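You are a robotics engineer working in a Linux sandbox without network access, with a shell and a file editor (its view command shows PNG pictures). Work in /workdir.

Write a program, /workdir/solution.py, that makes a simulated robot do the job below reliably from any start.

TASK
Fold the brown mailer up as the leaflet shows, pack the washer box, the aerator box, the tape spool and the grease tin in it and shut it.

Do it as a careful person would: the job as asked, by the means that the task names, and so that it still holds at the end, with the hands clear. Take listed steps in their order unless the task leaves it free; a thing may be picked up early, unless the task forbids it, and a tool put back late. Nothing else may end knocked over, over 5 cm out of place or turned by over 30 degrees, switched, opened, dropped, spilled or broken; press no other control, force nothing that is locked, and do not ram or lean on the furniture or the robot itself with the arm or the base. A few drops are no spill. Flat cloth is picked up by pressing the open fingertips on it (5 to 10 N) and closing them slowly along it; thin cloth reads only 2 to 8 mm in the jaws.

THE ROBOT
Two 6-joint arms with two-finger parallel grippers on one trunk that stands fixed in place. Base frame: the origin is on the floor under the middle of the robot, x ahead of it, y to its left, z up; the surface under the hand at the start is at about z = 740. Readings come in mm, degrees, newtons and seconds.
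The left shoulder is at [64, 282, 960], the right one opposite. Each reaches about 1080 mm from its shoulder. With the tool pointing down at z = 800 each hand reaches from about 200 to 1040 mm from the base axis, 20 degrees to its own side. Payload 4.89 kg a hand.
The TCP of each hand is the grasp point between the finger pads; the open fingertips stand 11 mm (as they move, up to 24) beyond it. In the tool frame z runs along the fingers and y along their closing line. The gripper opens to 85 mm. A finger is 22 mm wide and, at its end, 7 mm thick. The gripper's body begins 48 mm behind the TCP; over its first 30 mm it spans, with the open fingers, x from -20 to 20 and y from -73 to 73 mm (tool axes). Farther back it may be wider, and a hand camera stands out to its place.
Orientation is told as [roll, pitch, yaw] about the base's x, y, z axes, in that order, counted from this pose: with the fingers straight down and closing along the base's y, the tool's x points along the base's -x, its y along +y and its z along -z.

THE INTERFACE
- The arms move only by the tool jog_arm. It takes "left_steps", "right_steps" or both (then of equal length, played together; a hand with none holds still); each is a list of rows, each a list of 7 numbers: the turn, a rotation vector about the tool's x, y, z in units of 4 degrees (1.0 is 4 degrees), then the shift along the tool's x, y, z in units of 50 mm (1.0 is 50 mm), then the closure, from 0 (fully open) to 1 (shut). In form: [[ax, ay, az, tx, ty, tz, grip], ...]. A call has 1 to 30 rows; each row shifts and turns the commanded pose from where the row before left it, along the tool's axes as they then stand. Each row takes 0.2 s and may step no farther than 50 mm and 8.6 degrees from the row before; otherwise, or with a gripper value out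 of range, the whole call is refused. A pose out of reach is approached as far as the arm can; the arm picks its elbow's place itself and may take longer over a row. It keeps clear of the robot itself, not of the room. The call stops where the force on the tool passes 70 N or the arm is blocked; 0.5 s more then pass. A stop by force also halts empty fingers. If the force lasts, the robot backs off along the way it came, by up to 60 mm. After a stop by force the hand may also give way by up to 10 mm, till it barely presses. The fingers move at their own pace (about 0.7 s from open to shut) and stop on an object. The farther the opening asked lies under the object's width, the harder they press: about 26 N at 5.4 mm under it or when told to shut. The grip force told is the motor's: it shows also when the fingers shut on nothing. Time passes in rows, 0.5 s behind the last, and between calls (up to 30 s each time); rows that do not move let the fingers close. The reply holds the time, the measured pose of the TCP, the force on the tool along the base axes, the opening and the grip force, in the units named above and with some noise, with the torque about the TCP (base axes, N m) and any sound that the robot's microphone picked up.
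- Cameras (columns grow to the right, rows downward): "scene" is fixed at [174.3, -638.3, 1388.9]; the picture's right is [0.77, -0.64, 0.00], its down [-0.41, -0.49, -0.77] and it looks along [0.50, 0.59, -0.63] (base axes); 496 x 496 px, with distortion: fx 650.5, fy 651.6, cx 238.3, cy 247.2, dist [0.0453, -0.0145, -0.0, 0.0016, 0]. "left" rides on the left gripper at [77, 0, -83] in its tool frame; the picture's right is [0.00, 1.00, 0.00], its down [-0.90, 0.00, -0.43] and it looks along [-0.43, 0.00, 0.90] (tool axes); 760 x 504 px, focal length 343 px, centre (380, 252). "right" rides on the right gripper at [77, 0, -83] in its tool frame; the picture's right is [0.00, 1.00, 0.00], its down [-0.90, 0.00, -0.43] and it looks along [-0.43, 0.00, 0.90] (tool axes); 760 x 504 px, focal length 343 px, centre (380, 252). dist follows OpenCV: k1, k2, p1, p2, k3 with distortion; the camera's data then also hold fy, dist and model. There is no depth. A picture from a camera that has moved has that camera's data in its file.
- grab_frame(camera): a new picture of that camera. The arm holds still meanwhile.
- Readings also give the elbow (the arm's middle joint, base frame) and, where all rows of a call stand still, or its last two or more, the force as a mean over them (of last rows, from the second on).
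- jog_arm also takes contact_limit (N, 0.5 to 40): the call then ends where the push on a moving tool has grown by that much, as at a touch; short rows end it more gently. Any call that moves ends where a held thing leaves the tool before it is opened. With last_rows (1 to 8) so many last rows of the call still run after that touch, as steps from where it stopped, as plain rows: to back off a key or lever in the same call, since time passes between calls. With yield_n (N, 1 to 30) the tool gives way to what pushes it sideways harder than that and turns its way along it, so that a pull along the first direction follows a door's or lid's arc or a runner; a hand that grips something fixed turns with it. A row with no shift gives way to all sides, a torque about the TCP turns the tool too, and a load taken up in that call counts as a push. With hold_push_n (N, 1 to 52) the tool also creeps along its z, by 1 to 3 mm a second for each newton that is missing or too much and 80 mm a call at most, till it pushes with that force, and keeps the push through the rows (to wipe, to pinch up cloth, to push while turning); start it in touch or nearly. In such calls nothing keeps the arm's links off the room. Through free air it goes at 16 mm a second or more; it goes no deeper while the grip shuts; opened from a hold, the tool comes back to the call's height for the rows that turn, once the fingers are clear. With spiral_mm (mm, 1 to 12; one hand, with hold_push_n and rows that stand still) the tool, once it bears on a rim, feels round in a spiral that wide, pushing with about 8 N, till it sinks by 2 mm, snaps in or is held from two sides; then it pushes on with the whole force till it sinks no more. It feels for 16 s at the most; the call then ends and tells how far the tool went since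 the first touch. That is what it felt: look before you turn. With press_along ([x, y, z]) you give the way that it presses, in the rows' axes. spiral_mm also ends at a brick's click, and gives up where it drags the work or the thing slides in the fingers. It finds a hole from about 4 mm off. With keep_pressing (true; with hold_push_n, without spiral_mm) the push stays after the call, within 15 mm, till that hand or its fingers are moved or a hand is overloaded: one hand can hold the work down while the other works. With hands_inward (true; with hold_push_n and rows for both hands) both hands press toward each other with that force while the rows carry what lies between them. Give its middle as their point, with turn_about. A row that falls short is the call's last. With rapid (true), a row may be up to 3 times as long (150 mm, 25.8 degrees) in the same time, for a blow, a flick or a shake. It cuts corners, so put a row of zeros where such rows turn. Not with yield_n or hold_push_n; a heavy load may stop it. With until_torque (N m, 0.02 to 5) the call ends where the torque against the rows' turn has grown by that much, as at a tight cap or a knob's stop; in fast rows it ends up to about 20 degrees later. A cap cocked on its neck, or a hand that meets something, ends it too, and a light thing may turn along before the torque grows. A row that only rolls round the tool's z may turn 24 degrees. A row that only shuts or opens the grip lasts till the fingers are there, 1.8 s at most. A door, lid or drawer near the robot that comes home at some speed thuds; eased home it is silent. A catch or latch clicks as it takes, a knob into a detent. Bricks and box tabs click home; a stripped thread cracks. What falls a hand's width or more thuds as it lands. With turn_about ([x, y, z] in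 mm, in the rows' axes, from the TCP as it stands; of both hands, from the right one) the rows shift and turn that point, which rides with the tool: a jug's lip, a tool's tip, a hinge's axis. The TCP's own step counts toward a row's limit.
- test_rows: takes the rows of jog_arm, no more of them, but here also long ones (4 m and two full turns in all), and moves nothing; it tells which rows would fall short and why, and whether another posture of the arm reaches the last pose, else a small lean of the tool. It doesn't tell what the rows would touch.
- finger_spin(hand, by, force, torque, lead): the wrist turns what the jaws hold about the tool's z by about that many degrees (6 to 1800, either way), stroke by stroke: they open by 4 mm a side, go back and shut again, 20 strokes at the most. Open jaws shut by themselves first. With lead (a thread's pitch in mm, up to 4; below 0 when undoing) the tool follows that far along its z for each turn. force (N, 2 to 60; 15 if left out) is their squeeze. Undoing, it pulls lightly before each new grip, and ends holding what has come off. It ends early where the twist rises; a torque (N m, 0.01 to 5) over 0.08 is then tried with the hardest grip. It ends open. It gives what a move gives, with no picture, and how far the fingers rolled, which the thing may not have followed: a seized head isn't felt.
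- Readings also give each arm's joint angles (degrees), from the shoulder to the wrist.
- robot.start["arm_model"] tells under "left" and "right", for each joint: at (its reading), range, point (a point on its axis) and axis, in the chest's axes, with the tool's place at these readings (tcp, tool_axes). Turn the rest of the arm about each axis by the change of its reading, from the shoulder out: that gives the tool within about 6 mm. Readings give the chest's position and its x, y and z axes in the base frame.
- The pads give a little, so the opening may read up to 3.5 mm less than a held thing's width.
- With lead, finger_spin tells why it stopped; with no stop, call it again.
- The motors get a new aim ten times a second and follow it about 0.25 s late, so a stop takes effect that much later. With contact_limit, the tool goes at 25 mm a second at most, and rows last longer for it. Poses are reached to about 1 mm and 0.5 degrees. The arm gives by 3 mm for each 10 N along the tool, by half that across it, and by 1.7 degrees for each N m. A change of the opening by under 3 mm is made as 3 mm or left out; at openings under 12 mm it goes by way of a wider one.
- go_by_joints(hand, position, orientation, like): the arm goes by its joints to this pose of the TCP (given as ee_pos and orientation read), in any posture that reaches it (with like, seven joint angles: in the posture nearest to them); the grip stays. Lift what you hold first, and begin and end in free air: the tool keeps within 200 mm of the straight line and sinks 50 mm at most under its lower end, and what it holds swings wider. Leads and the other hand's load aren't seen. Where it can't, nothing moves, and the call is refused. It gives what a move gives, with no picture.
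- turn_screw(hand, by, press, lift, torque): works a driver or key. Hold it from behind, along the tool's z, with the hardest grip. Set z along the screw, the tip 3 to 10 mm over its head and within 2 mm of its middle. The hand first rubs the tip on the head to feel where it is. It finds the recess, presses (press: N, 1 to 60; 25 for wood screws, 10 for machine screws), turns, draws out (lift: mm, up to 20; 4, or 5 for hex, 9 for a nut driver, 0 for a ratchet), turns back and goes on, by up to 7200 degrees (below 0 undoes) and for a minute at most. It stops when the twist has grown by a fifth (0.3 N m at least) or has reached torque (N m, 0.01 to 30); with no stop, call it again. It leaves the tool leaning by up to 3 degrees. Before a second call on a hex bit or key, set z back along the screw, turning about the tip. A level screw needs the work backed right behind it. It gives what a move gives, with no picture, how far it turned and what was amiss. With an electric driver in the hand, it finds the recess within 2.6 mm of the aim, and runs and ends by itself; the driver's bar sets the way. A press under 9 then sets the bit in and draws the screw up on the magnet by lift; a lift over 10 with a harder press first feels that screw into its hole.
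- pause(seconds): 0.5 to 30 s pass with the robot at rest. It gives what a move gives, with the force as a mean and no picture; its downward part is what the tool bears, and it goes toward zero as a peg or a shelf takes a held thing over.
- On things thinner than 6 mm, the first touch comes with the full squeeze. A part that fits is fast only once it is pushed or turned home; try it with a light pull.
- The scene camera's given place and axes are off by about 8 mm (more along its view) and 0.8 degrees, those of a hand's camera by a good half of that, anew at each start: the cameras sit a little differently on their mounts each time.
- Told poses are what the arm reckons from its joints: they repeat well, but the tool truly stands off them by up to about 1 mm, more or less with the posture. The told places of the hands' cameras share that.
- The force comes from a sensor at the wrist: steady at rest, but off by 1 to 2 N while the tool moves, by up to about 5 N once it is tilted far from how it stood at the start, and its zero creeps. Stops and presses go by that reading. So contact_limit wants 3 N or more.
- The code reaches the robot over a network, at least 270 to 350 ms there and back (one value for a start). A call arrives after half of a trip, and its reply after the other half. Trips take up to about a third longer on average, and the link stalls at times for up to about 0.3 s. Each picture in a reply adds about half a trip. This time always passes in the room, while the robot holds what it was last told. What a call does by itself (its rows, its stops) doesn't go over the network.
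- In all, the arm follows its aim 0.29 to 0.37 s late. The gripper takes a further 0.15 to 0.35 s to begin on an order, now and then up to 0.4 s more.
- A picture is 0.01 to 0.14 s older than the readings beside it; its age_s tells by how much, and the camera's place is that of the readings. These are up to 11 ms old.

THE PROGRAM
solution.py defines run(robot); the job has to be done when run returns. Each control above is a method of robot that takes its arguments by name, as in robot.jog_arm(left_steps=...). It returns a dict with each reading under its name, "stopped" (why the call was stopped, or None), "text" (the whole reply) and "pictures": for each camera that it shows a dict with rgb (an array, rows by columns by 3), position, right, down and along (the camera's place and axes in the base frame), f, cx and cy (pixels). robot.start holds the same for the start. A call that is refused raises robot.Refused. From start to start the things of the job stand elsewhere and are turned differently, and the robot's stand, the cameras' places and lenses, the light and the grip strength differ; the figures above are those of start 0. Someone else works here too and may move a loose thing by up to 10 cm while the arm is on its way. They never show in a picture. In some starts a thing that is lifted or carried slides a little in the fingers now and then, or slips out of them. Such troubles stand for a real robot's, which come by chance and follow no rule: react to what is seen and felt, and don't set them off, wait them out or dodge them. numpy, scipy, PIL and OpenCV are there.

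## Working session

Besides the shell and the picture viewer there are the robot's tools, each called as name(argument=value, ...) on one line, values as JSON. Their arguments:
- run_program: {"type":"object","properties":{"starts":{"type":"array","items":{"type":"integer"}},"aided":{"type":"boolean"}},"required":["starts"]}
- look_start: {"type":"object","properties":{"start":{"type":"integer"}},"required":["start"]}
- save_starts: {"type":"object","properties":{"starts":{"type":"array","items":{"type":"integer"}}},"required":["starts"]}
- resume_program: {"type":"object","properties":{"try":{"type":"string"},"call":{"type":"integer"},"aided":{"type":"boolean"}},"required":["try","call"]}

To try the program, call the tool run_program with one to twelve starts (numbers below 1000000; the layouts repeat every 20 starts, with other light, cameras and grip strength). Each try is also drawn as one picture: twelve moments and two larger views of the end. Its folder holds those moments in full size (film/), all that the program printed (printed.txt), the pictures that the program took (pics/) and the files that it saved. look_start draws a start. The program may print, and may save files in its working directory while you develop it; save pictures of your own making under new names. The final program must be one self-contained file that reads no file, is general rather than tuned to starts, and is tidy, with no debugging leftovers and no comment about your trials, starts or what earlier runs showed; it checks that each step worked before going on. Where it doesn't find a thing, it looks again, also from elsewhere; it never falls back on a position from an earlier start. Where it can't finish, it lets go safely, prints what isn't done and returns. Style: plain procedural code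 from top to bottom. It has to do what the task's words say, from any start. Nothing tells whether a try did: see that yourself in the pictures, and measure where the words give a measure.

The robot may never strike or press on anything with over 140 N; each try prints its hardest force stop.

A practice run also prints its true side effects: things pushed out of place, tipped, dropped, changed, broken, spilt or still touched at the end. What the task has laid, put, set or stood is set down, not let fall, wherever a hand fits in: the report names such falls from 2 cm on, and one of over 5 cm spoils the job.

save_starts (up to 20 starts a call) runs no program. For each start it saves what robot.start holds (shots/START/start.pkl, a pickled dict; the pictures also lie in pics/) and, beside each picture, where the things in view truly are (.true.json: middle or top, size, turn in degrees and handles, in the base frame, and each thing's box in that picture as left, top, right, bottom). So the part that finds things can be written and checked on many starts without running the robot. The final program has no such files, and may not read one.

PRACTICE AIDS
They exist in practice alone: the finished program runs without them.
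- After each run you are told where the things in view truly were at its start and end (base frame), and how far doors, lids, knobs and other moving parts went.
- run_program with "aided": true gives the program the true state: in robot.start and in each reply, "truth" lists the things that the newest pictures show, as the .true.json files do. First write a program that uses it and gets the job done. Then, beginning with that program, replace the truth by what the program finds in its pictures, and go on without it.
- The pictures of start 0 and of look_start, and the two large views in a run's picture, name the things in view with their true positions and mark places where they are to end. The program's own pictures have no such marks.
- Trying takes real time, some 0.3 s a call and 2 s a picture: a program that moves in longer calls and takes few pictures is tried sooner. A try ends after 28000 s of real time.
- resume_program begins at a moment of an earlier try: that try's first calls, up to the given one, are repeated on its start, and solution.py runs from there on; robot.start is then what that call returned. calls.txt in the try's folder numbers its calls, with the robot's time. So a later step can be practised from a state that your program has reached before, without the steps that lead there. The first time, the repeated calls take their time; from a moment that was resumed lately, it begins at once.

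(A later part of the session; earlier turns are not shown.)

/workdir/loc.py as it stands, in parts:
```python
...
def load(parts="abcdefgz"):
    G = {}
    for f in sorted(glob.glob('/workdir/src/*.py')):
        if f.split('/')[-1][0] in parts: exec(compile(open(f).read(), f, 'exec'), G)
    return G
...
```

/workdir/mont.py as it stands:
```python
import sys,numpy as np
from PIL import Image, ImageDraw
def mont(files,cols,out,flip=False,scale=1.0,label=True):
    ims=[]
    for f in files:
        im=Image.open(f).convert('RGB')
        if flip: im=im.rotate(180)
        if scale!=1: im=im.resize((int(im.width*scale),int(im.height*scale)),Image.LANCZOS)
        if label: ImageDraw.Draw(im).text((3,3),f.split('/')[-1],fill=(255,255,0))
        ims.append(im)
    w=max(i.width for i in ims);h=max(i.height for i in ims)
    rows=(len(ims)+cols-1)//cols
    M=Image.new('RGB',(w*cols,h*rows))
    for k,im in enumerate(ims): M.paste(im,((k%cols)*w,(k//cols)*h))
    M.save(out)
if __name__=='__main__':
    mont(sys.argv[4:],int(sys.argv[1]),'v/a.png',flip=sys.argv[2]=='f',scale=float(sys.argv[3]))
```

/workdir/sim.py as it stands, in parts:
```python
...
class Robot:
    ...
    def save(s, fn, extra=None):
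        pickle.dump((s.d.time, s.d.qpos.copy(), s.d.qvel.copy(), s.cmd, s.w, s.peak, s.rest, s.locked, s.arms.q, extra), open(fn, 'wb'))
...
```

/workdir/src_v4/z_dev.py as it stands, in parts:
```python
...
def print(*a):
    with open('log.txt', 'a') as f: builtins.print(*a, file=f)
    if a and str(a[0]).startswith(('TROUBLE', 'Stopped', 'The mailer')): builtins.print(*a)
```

```bash
cd /workdir; sed -n 640,1257p solution.py
```

```text
        move(side, work=[shifted(way, 30 * UP)], step=30)
        carried = holding(side, size)
        if carried:
            move(side, work=[way], step=6, contact_limit=8)
        grip(side, size + 14)
        move(side, work=[shifted(aimed(HAND[side], side), 30 * UP), (*shifted(way, 80 * UP)[:2], 85)], rest=2)
        if not note_item(name, [look(HAND[side])], 3.5):
            search_item(name)
        if np.linalg.norm(S['items'][name][:2] - [x, y]) < 25:
            return
    raise Trouble('the %s could not be set aside' % name)


# ------------------------------------------------------- placing the blank

OVERHANG = 52.0


def lane(yaw):
    """The pose in which the blank, at that yaw, lies in front of the robot between the table's edge and the leaflet."""
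    outline = BLANK @ turn(UP, yaw)[:2, :2].T
    low, high = outline.min(axis=0), outline.max(axis=0)
    fingers = 150 * abs(cosd(yaw)) + 68 * abs(sind(yaw))
    return np.array([S['edge'] + max(min(-15 - low[0], 405 - high[0]), fingers + 8), -(low[1] + high[1]) / 2, yaw])


def clear_the_way(pose):
    """Set aside what lies in the room that the blank and the hands need; tells whether there was any."""
    flat = np.column_stack([BLANK, 0 * BLANK[:, 0]])
    outlines = [placed(flat, pose + (lane(pose[2]) - pose) * part) for part in (0, 0.3, 0.6, 1)]
    waiting = [name for name, item in S['items'].items() if abs(item[1]) < 375 or min(gap_to(o, item) for o in outlines) < 45]
    for name in sorted(waiting, key=lambda name: (-best_grasp(name, False)[2], -abs(S['items'][name][1]))):
        set_aside(name, outlines)
        if abs(S['items'][name][1]) < 375:
            raise Trouble('the %s is in the way' % name)
    return bool(waiting)


def find_blank(near):
    """The pose of the flat blank, looked for around a rough one."""
    x, y, _ = placed(np.array([0, 60, 0]), near)
    views = []
    for ahead, apart in ((-30, 140), (80, 230), (-130, 230)):
        views += look_with_both(x + ahead, np.clip(y, -100, 100), apart, 280)
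        pose = spot_blank(views)
        if pose is not None:
            pose, share = fit_card(views, blank_edges, pose)
            if share > 0.5:
                for name in ITEMS:
                    note_item(name, views, 1.5)
                return pose
    raise Trouble('the flat mailer is not to be seen')


def slide_blank(route, corners):
    """Set a fingertip in two of the corners between ears and side walls and lead the blank along the route.

    Poses are (x, y, yaw); a corner is given by the signs of its u and v.
    """
    set_frame(0, 0, 0)
    route = np.array(route)
    middle = turn(UP, (route[0, 2] + route[-1, 2]) / 2)
    camera = min((OUT, -OUT, FRONT, -FRONT), key=lambda c: (middle @ c)[0])
    reach = np.array([138.5, 59, 0]) + ([11, 7, 0] if camera[0] else [7, 11, 0])
    corners = sorted((np.array([*c, 0]) for c in corners), key=lambda c: (middle @ (c * reach))[1])

    def at(corner, pose, slack, height):
        axes = turn(UP, pose[2])
        return ([pose[0], pose[1], height] + axes @ ((reach + slack) * corner), axes @ tool(camera=camera), 0)

    right, left = ([at(c, route[0], 7, 150), at(c, route[0], 7, 70)] for c in corners)
    move(work=right, hold=left, rest=2)
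    pose, share = fit_card([look(hand) for hand in HAND.values()], blank_edges, route[0])
    if share > 0.4 and np.abs(pose - route[0]).max() < 4:
        right, left = ([at(c, route[0], 7, 8), at(c, route[0], 7, 3), (*at(c, route[0], 7, -2), 1.7),
                        (*at(c, route[0], 0.3, -2), 4)] for c in corners)
        move(work=right, hold=left)
        run = np.r_[0, np.cumsum(np.linalg.norm(np.diff(route, axis=0) * [1, 1, 2.9], axis=1))]
        poses = np.column_stack([np.interp(np.linspace(0, run[-1], int(run[-1] / 4) + 2), run, column) for column in route.T])
        right, left = ([at(c, pose, 0.3, -2) for pose in poses] for c in corners)
        now = 0
        # Where the card or a fingertip catches, go back a little and lead it on again.
        for _ in range(6):
            done = move(work=right[now:], hold=left[now:], contact_limit=32)
            now = np.argmin([np.linalg.norm(a[0] - tip_of('right')) + np.linalg.norm(b[0] - tip_of('left'))
                             for a, b in zip(right, left)])
            if done:
                break
            now = max(0, now - 2)
            move(work=[right[now]], hold=[left[now]], step=2)
        right, left = ([at(c, poses[now], 4, 0), at(c, poses[now], 6, 70)] for c in corners)
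        move(work=right, hold=left)
    move(work=[shifted(aimed('right'), 80 * UP)], hold=[shifted(aimed('left'), 80 * UP)])
    set_frame(0, 0, -90)


def place_blank(pose):
    """Bring the blank square to the table's edge, lid away from the robot, with its front wall jutting out."""
    goal = np.array([S['edge'] + 119.5 - OVERHANG, 0, -90])
    for _ in range(12):
        if clear_the_way(pose):
            pose = find_blank(pose)
        askew = wrap(pose[2] - goal[2])
        pose[2] = goal[2] + askew
        if -3 < pose[0] - goal[0] < 4.5 and abs(pose[1]) < 15 and abs(askew) < 1.5:
            return set_frame(*pose)
        if 0 < pose[0] - goal[0] < 60 and abs(pose[1]) < 15 and abs(askew) < 4:
            route, corners = [pose, goal - [2.5, 0, 0]], ((1, 1), (-1, 1))
        else:
            stages = []
            for sign in (1, -1):
                line = wrap(askew + 23.6 * sign, 180)
                left = askew + np.clip(line - askew, -70, 70) - line
                beyond = abs(line) > 72 or pose[0] - 165 * abs(sind(line)) < S['edge']
                stages.append((beyond, round(abs(left)), max(abs(line), 23.6), left, sign))
            *_, left, sign = min(stages)
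            route = [pose] + [lane(goal[2] + a) for a in np.linspace(askew, left, 2 + int(abs(askew - left) / 8))]
            corners = ((1, sign), (-1, -sign))
        slide_blank(route, corners)
        pose = find_blank(route[-1])
    raise Trouble('the mailer could not be brought to the edge of the table')


# ----------------------------------------------------------------- folding

HALF_DEPTH = 56.5  # from the middle of the floor to the front and back creases
HALF_WIDTH = 88.3  # and to the side creases
SLACK = 79.0  # angle at which the front wall is held while the side walls are open
PRESS = -4.5  # how far the holding hand bears down
SET_TIME = 8.0  # seconds for which a crease is held bent
CLEAR = ((210, -20, 180), tool(10), 0)
SIDE_VIEW = ((150, -5, 190), tool(camera=OUT), 0)


def about_u(hinge_v, angle, radius, u):
    """Point at that angle from +v (toward up) around a crease that runs along u."""
    return np.array([u, hinge_v + radius * cosd(angle), 1.5 + radius * sind(angle)])


def pressing(u, v, axes):
    """Waypoints that set the shut fingers on the flat card with about 20 N."""
    corner = 8 * abs(axes[2, 0]) + 7 * abs(axes[2, 1])
    return [((u, v, 16 + corner), axes, 0), ((u, v, corner - 5.5), axes, 0, 8)]


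def lower_pad(point, axes, width, depth=0.0):
    """Waypoint that puts the inner face of the lower pad on a point, depth from its tip."""
    across = axes[:, 1] * np.sign(axes[2, 1])
    return (point + axes[:, 2] * depth + across * width / 2, axes, width)


def raise_back_wall():
    """Seesaw the blank on the table's edge, reach under the lid and bend the back wall up; gives whether it stands."""
    upright, stand = tool(20, 180), tool(45, 180)
    entry = np.interp(S['origin'][0], [550, 600], [22, 14])

    def low(toward):
        return tool(60, toward, UP)

    move(work=[((120, 262, 120), low(entry), 0), ((120, 262, 12), low(entry), 0)],
         hold=[((-60, -117, 90), upright, 0), ((-60, -117, 12), upright, 0), ((-60, -117, -5), upright, 0, 4)])
    move(work=[((45, 252, 12), low(entry), 0, 25), ((45, 252, 20), low(entry), 0)])
    move(hold=[((-60, -117, 15), upright, 0, 6), ((-120, -8, 45), stand, 0), *pressing(-120, -8, stand)])

    def behind(angle, radius):
        clearance = np.interp(angle, [10, 90], [12, 9.5]) * np.array([0, sind(angle), -cosd(angle)])
        axes = low(np.interp(angle, [20, 75, 90, 120], [entry, 35, 35, 55]))
        return (about_u(HALF_DEPTH, angle, radius, 45) + clearance, axes, 0)

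    angles = (*np.linspace(12, 130, 20), *np.linspace(134, 155, 7))
    move(work=[behind(a, np.interp(a, [95, 140], [197, 52])) for a in angles], rest=2)
    wait(SET_TIME)
    move(work=[*((behind(a, 52)[0], low(55), 0) for a in (145, 130, 115, 100, 85)),
               ((110, 120, 90), low(40), 0), ((220, 110, 150), low(25), 0), shifted(CLEAR, [20, 20, 10])])
    view = look_at(1, SIDE_VIEW)
    if refit(view, side_edges) and not shows_card(view, 1, (112, 120, 128), (92, 100), 0):
        return True
    place_blank(find_blank(frame_pose()))
    return False


def raise_front_wall():
    """Lift the jutting front wall from below and bend it over; gives whether the left hand could then take it."""
    stand, axes, width = tool(25, 180), tool(36, -90, OUT), 64

    def at(angle):
        swing = turn(-OUT, angle)
        if angle < 52:
            return lower_pad([45, -HALF_DEPTH, 1.5] + swing @ [0, -63, -1.5], axes, width, 18)
        return lower_pad([45, -HALF_DEPTH, 1.5] + swing @ [0, -45, -1.5], axes, width)

    start = shifted(at(0), [0, -19, -6])
    move(work=[((200, 60, 180), tool(10), 0), *(shifted(start, by) for by in ([40, 40, 130], [0, 10, 70], 25 * UP)), start],
         hold=[shifted(aimed('left'), 25 * UP), ((-60, -20, 24), stand, 0), *pressing(-50, 18, stand)])
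    move(work=[shifted(at(0), -6 * UP)], step=10)
    move(work=[at(a) for a in np.linspace(0, 137, 21)], rest=2)
    wait(SET_TIME)
    move(work=[at(a) for a in (120, 100, 80, 60)] + [shifted(at(60), [0, 0, 70]), CLEAR],
         hold=[aimed('left')] * 4 + [((-50, 0, 30), stand, 0), ((-60, -20, 100), stand, 0)])
    locate(1, SIDE_VIEW, side_edges)
    move(work=[CLEAR])
    if take_front_wall(1, SLACK):
        return True
    leave_front_wall(1, SLACK)
    return False


def wall_hold(angle, rise=0.0, width=0, tilt=0.0):
    """The holding hand's waypoint with the front wall between its pads, the wall standing at that angle.

    rise lifts the hand, below 0 it presses; tilt tips the box back about its rear crease.
    """
    lean, tip_back = turn(OUT, 90 - angle), turn(OUT, -tilt)
    tip = np.array([-36, -2 * HALF_DEPTH, 1.5]) + lean @ [0, 0, 36.5 + rise]
    return (tip_back @ tip + [0, HALF_DEPTH, 0], tip_back @ lean @ tool(18, 180, -OUT), width)


def pinching(side):
    """Whether one thickness of card is between the pads."""
    return 1.2 < S['reply'][HAND[side] + '_opening'] < 6


def take_front_wall(side, angle):
    move(side, hold=[wall_hold(angle, 110, 36), wall_hold(angle, 0, 36), wall_hold(angle, 0, 20)])
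    grip(-side, 0)
    return pinching(-side)


def leave_front_wall(side, angle):
    grip(-side, 30)
    move(side, hold=[wall_hold(angle, 110, 30), (CLEAR[0] * np.array([-1, 1, 1]), tool(10, 180), 0)])


def change_hands(side, angle):
    """The hand of this side stops holding the front wall and the other one takes over."""
    move(-side, hold=[wall_hold(angle)])
    if not take_front_wall(side, angle):
        raise Trouble('the front wall could not be taken over')
    leave_front_wall(-side, angle)
    move(side, hold=[wall_hold(angle, PRESS)])


def check_hold(side):
    """Look at the box, and take the front wall anew if it has slid in the holding hand or out of it; gives the view."""
    held = frame_pose()
    view = locate(side, SIDE_VIEW, side_edges)
    move(side, work=[CLEAR])
    seen = frame_pose()
    if np.linalg.norm((seen - held) * [1, 1, 1.6]) < 4.5 and pinching(-side):
        return view
    set_frame(*held)
    leave_front_wall(side, SLACK)
    set_frame(*seen)
    view = locate(side, SIDE_VIEW, side_edges)
    move(side, work=[CLEAR])
    if not take_front_wall(side, SLACK):
        raise Trouble('the front wall could not be taken again')
    move(side, hold=[wall_hold(SLACK, PRESS)])
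    return view


def carry_box():
    """Bring the box wholly onto the table, square to the robot and to where both hands reach round it."""
    x = max(500, S['edge'] + 80)
    move(hold=[wall_hold(SLACK, tilt=3)])
    set_frame(x, 0, -90)
    move(hold=[(*wall_hold(SLACK, tilt=3), 22), wall_hold(SLACK, PRESS)])
    check_hold(1)
    return abs(S['origin'][0] - x) < 12 and abs(wrap(frame_pose()[2] + 90)) < 4


def fold_ear(side, end):
    """Bend an ear into the box: the front one for end -1, the back one for end 1."""
    def at(angle):
        axes = tool(32, -10) if end < 0 else tool(48, np.interp(angle, [20, 150], [10, -28]))
        along = np.array([cosd(angle), -end * sind(angle), 0])
        behind = np.array([sind(angle), end * cosd(angle), 0])
        corner = 11 * abs(behind @ axes[:, 0]) + 7 * abs(behind @ axes[:, 1])
        return ([85, HALF_DEPTH * end, 20] + 40 * along + (1.5 + corner) * behind, axes, 0)

    start = shifted(at(0), [0, 25 * end, 0])
    if end < 0:
        move(side, work=[shifted(start, [30, 0, 90]), start])
    else:
        move(side, work=[shifted(start, [70, -60, 60]), shifted(start, [70, 0, 10]), start])
    move(side, work=[at(a) for a in np.linspace(0, 152 if end < 0 else 156, 14)], rest=2)
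    wait(SET_TIME / 2)
    move(side, work=[at(a) for a in (135, 110, 85, 65)] + [shifted(at(65), [40, -10 * end, 70])])


def fold_ears(side):
    """Fold both ears of one side; gives whether neither still sticks out."""
    for end in (1, -1):
        fold_ear(side, end)
    view = check_hold(side)
    return not any(shows_card(view, side, (108, 116, 124), v, (42, 50)) for v in (60, -66))


def behind_side_wall(angle):
    """Waypoint with the fingertips on the outer face of the side wall, which stands at that angle."""
    hinge = [HALF_WIDTH, np.interp(angle, [25, 65], [-41, -12]), 1.5]
    radius = np.interp(angle, [5, 12, 45, 76], [124, 116, 116, 82])
    return (hinge + turn([0, -1, 0], angle) @ [radius, 0, -1.5], tool(np.interp(angle, [20, 60], [55, 60])), 0)


def raise_side_wall(side):
    """Tip the box back to reach under the side wall and bend that up; gives whether it has left the table."""
    start = behind_side_wall(4.5)
    move(side, work=[shifted(start, [45, 0, 70]), shifted(start, [45, 0, 2])],
         hold=[wall_hold(SLACK + a / 4, tilt=a) for a in np.linspace(0, 24, 6)])
    if pinching(-side):
        move(side, work=[start], step=15)
    move(side, hold=[*(wall_hold(SLACK + a / 4, tilt=a) for a in np.linspace(20, 0, 6)), wall_hold(SLACK, PRESS)])
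    if pinching(-side):
        move(side, work=[behind_side_wall(a) for a in np.linspace(12, 86, 11)])
        wait(SET_TIME / 2)
        move(side, work=[*(behind_side_wall(a) for a in (70, 55, 40, 30)), shifted(behind_side_wall(30), [60, 0, 40])])
    move(side, work=[shifted(CLEAR, 30 * OUT)])
    view = look_at(side, SIDE_VIEW)
    move(side, work=[shifted(CLEAR, 30 * OUT)])
    if pinching(-side) and not shows_card(view, side, (206, 214), (-30, 0, 30), 0):
        return True
    check_hold(side)
    return False


def roll_side_wall(side):
    """Roll the inner wall over the ears and down into the box; gives whether the wall is doubled."""
    width = 50

    def astride(height, lean, opening, gap=1.0):
        axes = tool(lean)
        return (np.array([89.8 + gap, -12, height]) + opening / 2 * np.array([-cosd(lean), 0, sind(lean)]), axes, opening)

    move(side, work=[shifted(CLEAR, 40 * OUT), shifted(behind_side_wall(30), [60, 0, 40]),
                     *(behind_side_wall(a) for a in np.linspace(30, 76, 7))])
    grip(side, width)
    move(side, work=[astride(48, 60, width, 7)], hold=[wall_hold(90, PRESS)], step=10)
    move(side, work=[astride(46, 40, width, 6), astride(44, 20, width, 3)])
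    move(side, work=[astride(40, 0, width)])
    move(side, work=[astride(28, 0, width)], step=6)
    move(side, work=[astride(28, 0, w, 2) for w in np.linspace(46, 30, 4)], rest=1)
    move(side, work=[astride(7, 0, 30, 2)], step=5)
    move(side, work=[astride(7, 0, 22, 3), astride(7, 0, 18, 4.1)], rest=3)
    thick = grip(side, 0)
    grip(side, 26)
    move(side, work=[shifted(aimed(HAND[side], side), 75 * UP)])
    return 6 < thick < 14


def press_side_wall(side):
    """Press the doubled wall down until its tabs click into the slots."""
    move(side, work=[((82, -5, 82), tool(), 0)], rest=3)
    move(side, work=[((82, -5, 57), tool(), 0)], step=4, rest=2)
    low = tip_of(HAND[side], side)[2] < 67.5
    move(side, work=[((82, -5, 100), tool(), 0)])
    return low and S['clicks'] > 0


def lock_side_wall(side):
    S['clicks'] = 0
    for _ in range(3):
        if roll_side_wall(side) and (press_side_wall(side) or press_side_wall(side)):
            return
    raise Trouble('the %s side wall is not locked' % HAND[side])


def nudge_back_wall(side):
    """Push the lid forward a little, so that the back wall stands upright with its ears inside."""
    axes = tool(50, 40, UP)
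    move(side, work=[((220, 130, 150), axes, 0), ((40, 120, 130), axes, 0), ((40, 80, 130), axes, 0),
                     ((40, 46, 130), axes, 0, 8)], rest=3)
    move(side, work=[((40, 90, 130), axes, 0, 12), ((220, 130, 150), axes, 0)])


def fold_box():
    attempt(raise_back_wall, 'the back wall does not stand')
    attempt(raise_front_wall, 'the front wall does not stand')
    attempt(carry_box, 'the mailer could not be moved onto the table')
    attempt(fold_ears, 'the right ears are not folded in', 1)
    change_hands(-1, SLACK)
    attempt(fold_ears, 'the left ears are not folded in', -1)
    attempt(raise_side_wall, 'the left side wall is not raised', -1)
    change_hands(1, SLACK)
    attempt(raise_side_wall, 'the right side wall is not raised', 1)
    nudge_back_wall(1)
    lock_side_wall(1)
    change_hands(-1, 90)
    lock_side_wall(-1)
    move(-1, work=[CLEAR])
    leave_front_wall(-1, 90)


# ----------------------------------------------------------------- packing

def top_look(side):
    """Look down into the box, lay the work frame on it and stand by."""
    view = locate(side, ((0, 30, 270), tool(), 85), box_edges)
    stand_by(side)
    S['box'] = [placed(np.array(list(product((-120, 120), (-88, 88), [0]))), frame_pose())]
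    return view


def in_box(view, name):
    """Whether the view shows the item's colour on the floor of the box."""
    floor = np.stack(np.meshgrid(np.arange(-76, 77, 2), np.arange(-52, 53, 2), [20]), axis=-1)[:, :, 0]
    colours = sample(view['colour'], project(view, placed(floor, frame_pose())))
    area = 4 * np.sum(tint_of(colours, name, np.nanmedian(colours, axis=(0, 1))) > 0.42)
    return area > 100


def lay_in_box(side, name, pitch):
    """Carry the held item in from the side and set it on its place, tipped a little so that the hand clears the wall."""
    length, (u, v) = ITEMS[name]['size'][0], ITEMS[name]['place']
    axes = turn([0, 1, 0], -15 * np.sign(side * u)) @ tool(pitch, -90)
    tip = np.array([side * u, v, 3 + 5 + GRASP_HEIGHT + length / 2 * sind(15)])
    here = aimed(HAND[side], side)
    above = (tip * [0.6, 1, 0] + [0, -25 * sind(pitch), 100], axes, here[2])
    gate = ((230, -15, 100), axes, here[2])
    move(side, work=[shifted(gate, [60, 0, -60]), gate, above], step=35)
    if holding(side, length):
        move(side, work=[(tip + 25 * UP, axes, here[2])])
        move(side, work=[(tip, axes, here[2])], step=6, contact_limit=6)
        grip(side, length + 5)
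        move(side, work=[(*shifted(aimed(HAND[side], side), 18 * UP), 10), (above[0], axes, length + 5)])
    move(side, work=[(gate[0], axes, length + 5)])


def pack(name):
    """Move one item into the box, first turning it or fetching it nearer if need be; gives whether it is in."""
    length, width, _ = ITEMS[name]['size']
    x, _, yaw = S['items'][name]
    askew = abs(wrap(yaw + 90, 180)) if length > width else 0
    if too_far(name) or x < 440 or askew > 50 or best_grasp(name, True)[2] < 6:
        set_aside(name)
    pitch = 20 if ITEMS[name]['place'][1] > 0 else 0
    held = pick_up(name, pitch, lengthwise=True)
    if not held:
        return False
    lay_in_box(held[0], name, pitch)
    if not in_box(top_look(held[0]), name):
        search_item(name)
        if np.any(np.abs(in_frame(*S['items'][name][:2])[:2]) > [HALF_WIDTH, HALF_DEPTH]):
            return False
    del S['items'][name]
    return True


def pack_box():
    stand_by(-1)
    top_look(1)
    for name in ITEMS:
        attempt(pack, 'the %s is not in the box' % name, name, tries=7)


# ---------------------------------------------------------------- shutting

LID_HINGE = np.array([0.0, HALF_DEPTH, 64.5])
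LID_LENGTH = 109.5


def on_lid(u, lid, tuck, along, out=0.0):
    """Point so far beyond the tuck crease (below 0: on the lid) and so far outside the card's middle."""
    crease = LID_HINGE + turn(OUT, lid) @ [u, 0, LID_LENGTH]
    return crease + turn(OUT, lid + tuck * (along > 0)) @ [0, out, along]


def crease_tuck(side):
    """Pinch the tuck flap from the side and bend it forward; gives whether it was between the pads."""
    def at(angle, width, back=0):
        return (on_lid(46 + back, 2, angle, 41), turn(OUT, 2 + angle) @ tool(90, 0, UP), width)

    move(side, work=[(at(0, 40, 120)[0], tool(45, 20), 40), at(0, 40, 100), at(0, 40), at(0, 16)])
    grip(side, 0)
    if not pinching(side):
        move(side, work=[at(0, 40), at(0, 40, 100)])
        return False
    move(side, work=[at(a, 0) for a in np.linspace(0, 114, 15)], rest=3)
    move(side, work=[at(a, 0) for a in np.linspace(110, 70, 6)])
    grip(side, 24)
    move(side, work=[at(70, 24, 90)])
    return True


def fold_wing(side, askew):
    """Bend a wing of the lid forward; gives whether it no longer sticks out sideways."""
    def at(angle):
        axes = tool(66, np.interp(angle, [0, 150], [22 - askew, -32]), UP)
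        along, behind = np.array([cosd(angle), -sind(angle), 0]), np.array([sind(angle), cosd(angle), 0])
        corner = 9 * abs(behind @ axes[:, 0]) + 7 * abs(behind @ axes[:, 1])
        return ([77, HALF_DEPTH + np.interp(angle, [0, 60, 170], [-9, -9, 7]), 121] + 43 * along + (1.5 + corner) * behind, axes, 0)

    start = shifted(at(0), [0, 30, 0])
    move(side, work=[shifted(start, [60, 0, 30]), start])
    move(side, work=[at(a) for a in np.linspace(0, 164, 18)], rest=2)
    wait(SET_TIME / 2)
    move(side, work=[at(a) for a in (145, 120, 95, 75)] + [shifted(at(75), [70, 0, 20]), (CLEAR[0], tool(30), 0)])
    view = look_at(side, SIDE_VIEW)
    move(side, work=[(CLEAR[0], tool(30), 0)])
    return not shows_card(view, side, (108, 116, 124), 60, (115, 128, 140))


def rim_hold(rise):
    """The holding hand's waypoint with its level fingers on top of the side wall."""
    return (np.array([-83.5, -5, 66 + 11 + rise]), tool(90, 180, UP), 0)


def astride_lid(lid, tuck):
    """Waypoint with one fingertip on the face of the lid and the other on the face of the tuck flap."""
    a, b = on_lid(0, lid, tuck, -np.interp(tuck, [70, 119], [16, 36]), 1.5), on_lid(0, lid, tuck, 34, 1.5)
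    across = unit(a - b)
    return ((a + b) / 2, np.column_stack([OUT, -across, np.cross(OUT, -across)]), np.linalg.norm(a - b))


def finger_on_lid(lid, lean, width):
    """Waypoint with the rear fingertip on the lid, the wrist leaning forward by lean."""
    axes = turn(OUT, lean) @ tool(camera=OUT)
    return (on_lid(0, lid, 0, -36, 1.5) + axes[:, 1] * width / 2, axes, width)


def tuck_lid():
    """While the left hand holds the box down, swing the lid over with its flap bent under, behind the front wall."""
    move(hold=[shifted(rim_hold(45), -70 * OUT), rim_hold(12), (*rim_hold(-6), 4)])
    start = astride_lid(0, 70)
    travel(1, shifted(start, -20 * start[1][:, 2]), 235)
    move(work=[start], step=5)
    move(work=[astride_lid(a, np.interp(a, [0, 45], [70, 119])) for a in np.linspace(0, 69, 28)], rest=1)
    move(work=[finger_on_lid(70, lean, width) for lean, width in zip(np.linspace(30, 5, 6), np.linspace(44, 66, 6))], rest=1)
    move(hold=[rim_hold(4), shifted(rim_hold(15), -50 * OUT)])


def close_lid():
    """Tuck the lid in and press it home till its crease has set; gives whether it then lies flat, seen from the side."""
    tuck_lid()
    move(work=[finger_on_lid(a, 0, 66) for a in np.linspace(73, 95, 7)], rest=1)
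    wait(SET_TIME)
    move(work=[(*shifted(finger_on_lid(90, 0, 66), 15 * UP), 4), shifted(finger_on_lid(90, 0, 66), 100 * UP)])
    stand_by(1)
    view = look('left')
    if shows_card(view, 1, 40, (-40, -20, 30), 64) and not shows_card(view, 1, 78, (-46, -40, -34), 79):
        return True
    locate(1, ((170, -120, 150), tool(), 85), foot_edges)
    return False


def front_hold(rise, width, ahead=0):
    """The holding hand's waypoint astride the front wall of the finished tray."""
    return (np.array([-14, -HALF_DEPTH - ahead, 38 + rise]), tool(8, 180, -OUT), width)


def steady_box(side):
    """Take the front wall with the holding hand and bear down on it; gives whether it is held."""
    move(side, hold=[shifted(front_hold(70, 30, 30), -90 * OUT), front_hold(60, 30, 20),
                     front_hold(36, 30), front_hold(0, 30), front_hold(0, 16)])
    grip(-side, 0)
    if pinching(-side):
        move(side, hold=[front_hold(PRESS, 0)])
        return True
    unsteady_box(side)
    top_look(side)
    return False


def unsteady_box(side):
    move(side, hold=[front_hold(0, 0)])
    grip(-side, 20)
    move(side, hold=[front_hold(36, 20), front_hold(60, 20, 25), shifted(front_hold(110, 20, 25), -190 * OUT)])


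def swivel_box(side, by):
    """Turn the box about its middle with the holding hand, so that its far side swings away from the robot."""
    tip, axes, width = front_hold(0.5, 0)
    move(side, hold=[(turn(UP, a) @ tip, turn(UP, a) @ axes, width) for a in np.linspace(0, by, 8)])
    S['axes'] = S['axes'] @ turn(UP, side * by)
    move(side, hold=[front_hold(PRESS, 0)])


def shut_box():
    move(work=[CLEAR])
    attempt(steady_box, 'the box could not be steadied', 1)
    attempt(fold_wing, 'the right wing is not folded in', 1, 0)
    unsteady_box(1)
    attempt(steady_box, 'the box could not be steadied', -1)
    swivel_box(-1, 24)
    attempt(crease_tuck, 'the tuck flap is not creased', -1)
    attempt(fold_wing, 'the left wing is not folded in', -1, 18)
    unsteady_box(-1)
    attempt(close_lid, 'the lid does not stay shut')
    stand_by(-1)


# ----------------------------------------------------------------- the job

def let_go():
    """Set down what the hands hold, open them and draw them back."""
    for side, hand in HAND.items():
        S['aim'][hand] = (*measured(hand), S['aim'][hand][2])
        if S['reply'][hand + '_finger_force'] > 5 and S['reply'][hand + '_opening'] > 15:
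            here = aimed(hand, side)
            move(side, work=[shifted(here, -here[0][2] * UP)], step=6, contact_limit=6)
        grip(side, min(85, S['reply'][hand + '_opening'] + 18))
        here = aimed(hand, side)
        move(side, work=[shifted(here, -90 * here[1][:, 2])], step=20)
        stand_by(side)


def run(robot):
    begin(robot)
    to_do = ['fold the mailer', 'pack the items', 'shut the mailer']
    try:
        place_blank(survey())
        for stage in (fold_box, pack_box, shut_box):
            stage()
            to_do.pop(0)
        print('The mailer is folded, packed and shut.')
    except (Trouble, robot.Refused) as trouble:
        print('Stopped: %s. Not done: %s.' % (trouble, ', '.join(to_do)))
        let_go()
```

```bash
cd /workdir; cat > lasttop.py <<'E'
import sys,glob,json,numpy as np
from PIL import Image
out=[]
for d in sorted(glob.glob('runs/%s_start*'%sys.argv[1])):
    last=None;n=0
    for j in sorted(glob.glob(d+'/pics/*.json')):
        c=json.load(open(j))
        if 'scene' in j: continue
        p=c['position']
        if int(j.split('/')[-1][:3])>220 and p[2]>1090 and abs(p[1])<40:
            last=j;n+=1
    print(d,n,last)
    im=Image.open(last[:-5]+'.png').crop((230,60,530,330)).resize((450,405),Image.LANCZOS)
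    f='v/top_%s.png'%d.split('start')[1]; im.save(f); out.append(f)
import mont
mont.mont(out,4,'v/a.png')
E
python3 lasttop.py 044
```

```text
runs/044_start100 6 runs/044_start100/pics/330_right.json
runs/044_start101 5 runs/044_start101/pics/334_right.json
runs/044_start102 5 runs/044_start102/pics/329_right.json
runs/044_start103 5 runs/044_start103/pics/321_right.json
runs/044_start104 5 runs/044_start104/pics/301_right.json
runs/044_start105 5 runs/044_start105/pics/325_right.json
runs/044_start106 5 runs/044_start106/pics/344_right.json
runs/044_start107 5 runs/044_start107/pics/340_right.json
runs/044_start112 5 runs/044_start112/pics/312_right.json
runs/044_start113 5 runs/044_start113/pics/312_right.json
runs/044_start117 5 runs/044_start117/pics/353_right.json
runs/044_start119 5 runs/044_start119/pics/328_right.json
```

View /workdir/v/a.png

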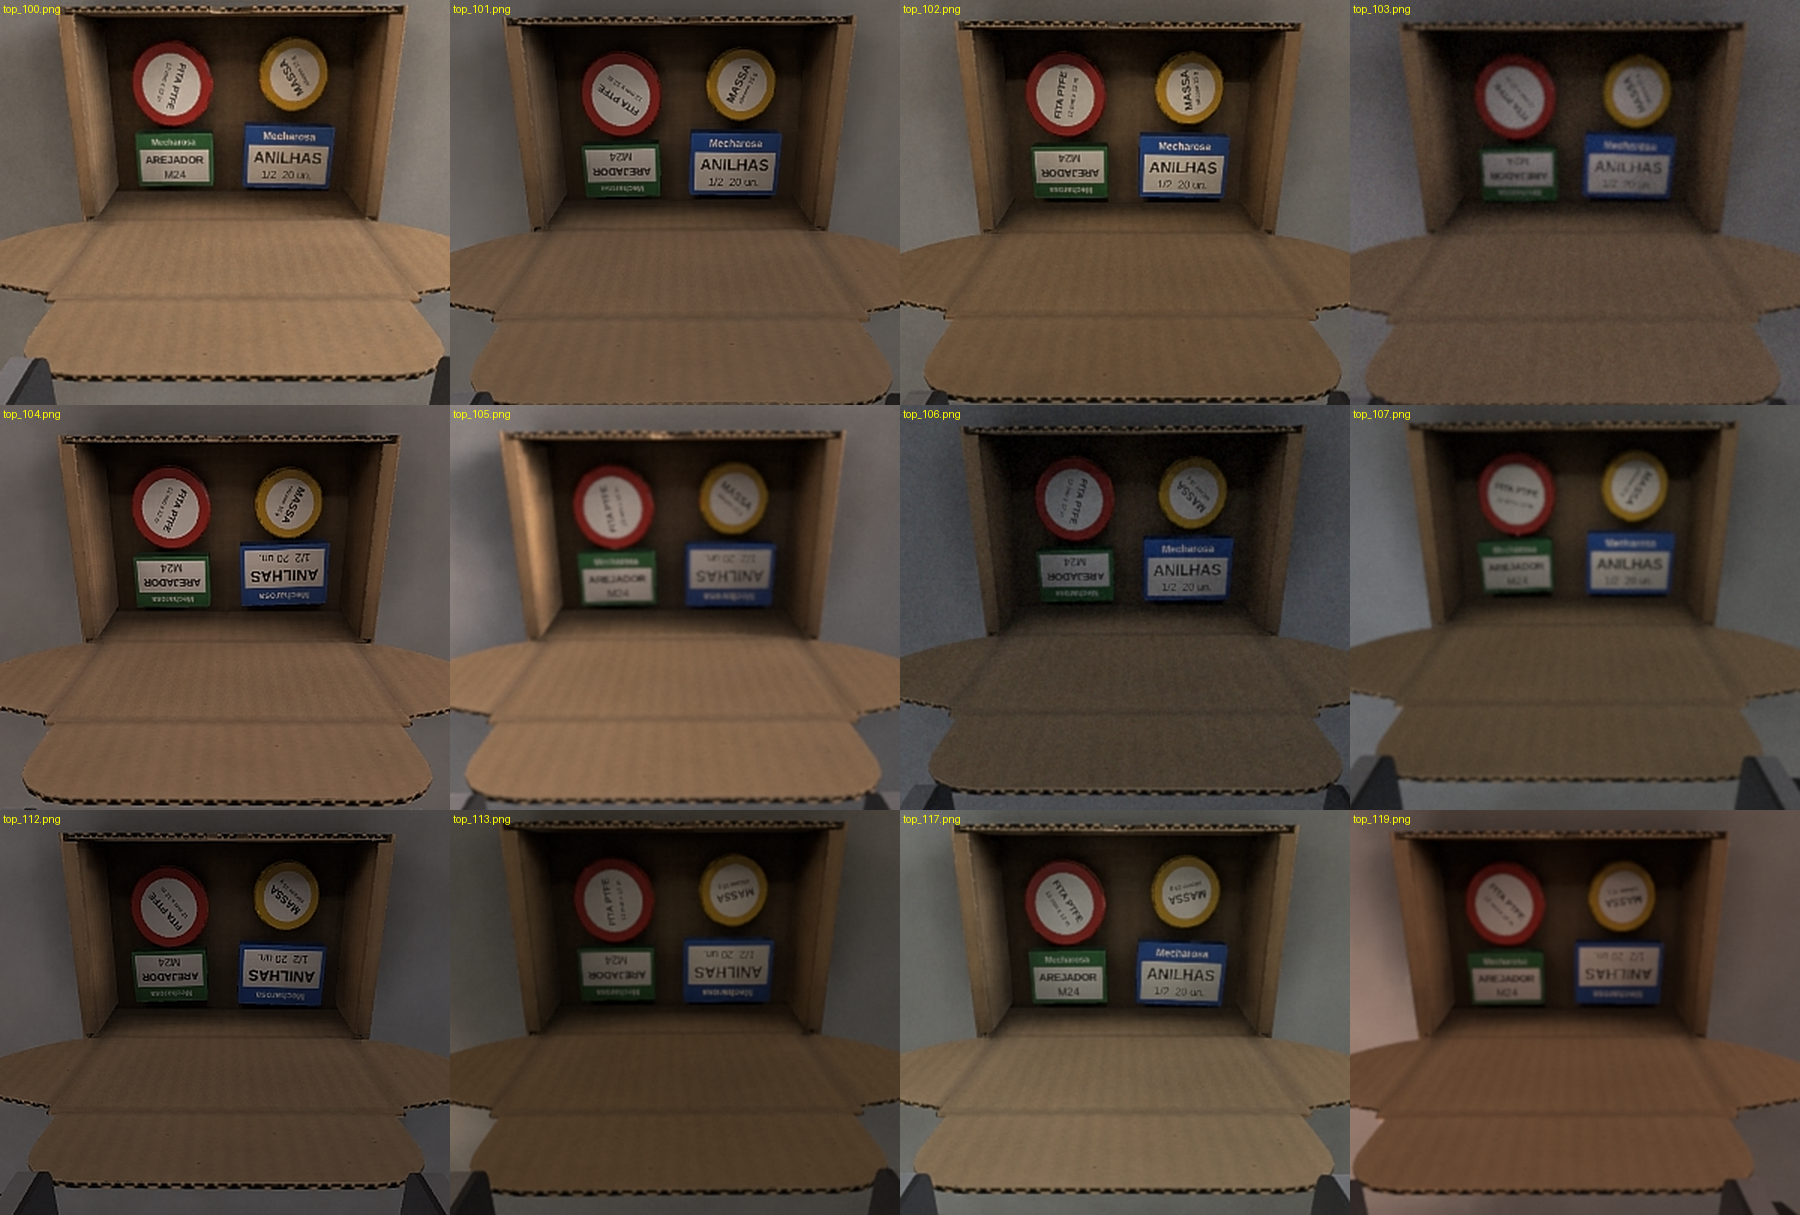

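```bash
cd /workdir; ls runs/044_start100/pics/*.png | tail -16; python3 mont.py 4 n 0.6 $(ls runs/044_start100/pics/*.png | tail -16 | head -13)
```

```text
runs/044_start100/pics/195_right.png
runs/044_start100/pics/245_right.png
runs/044_start100/pics/248_left.png
runs/044_start100/pics/262_left.png
runs/044_start100/pics/266_right.png
runs/044_start100/pics/276_right.png
runs/044_start100/pics/280_right.png
runs/044_start100/pics/283_right.png
runs/044_start100/pics/296_right.png
runs/044_start100/pics/300_left.png
runs/044_start100/pics/313_left.png
runs/044_start100/pics/317_right.png
runs/044_start100/pics/330_right.png
runs/044_start100/pics/342_right.png
runs/044_start100/pics/365_left.png
runs/044_start100/pics/381_left.png
```

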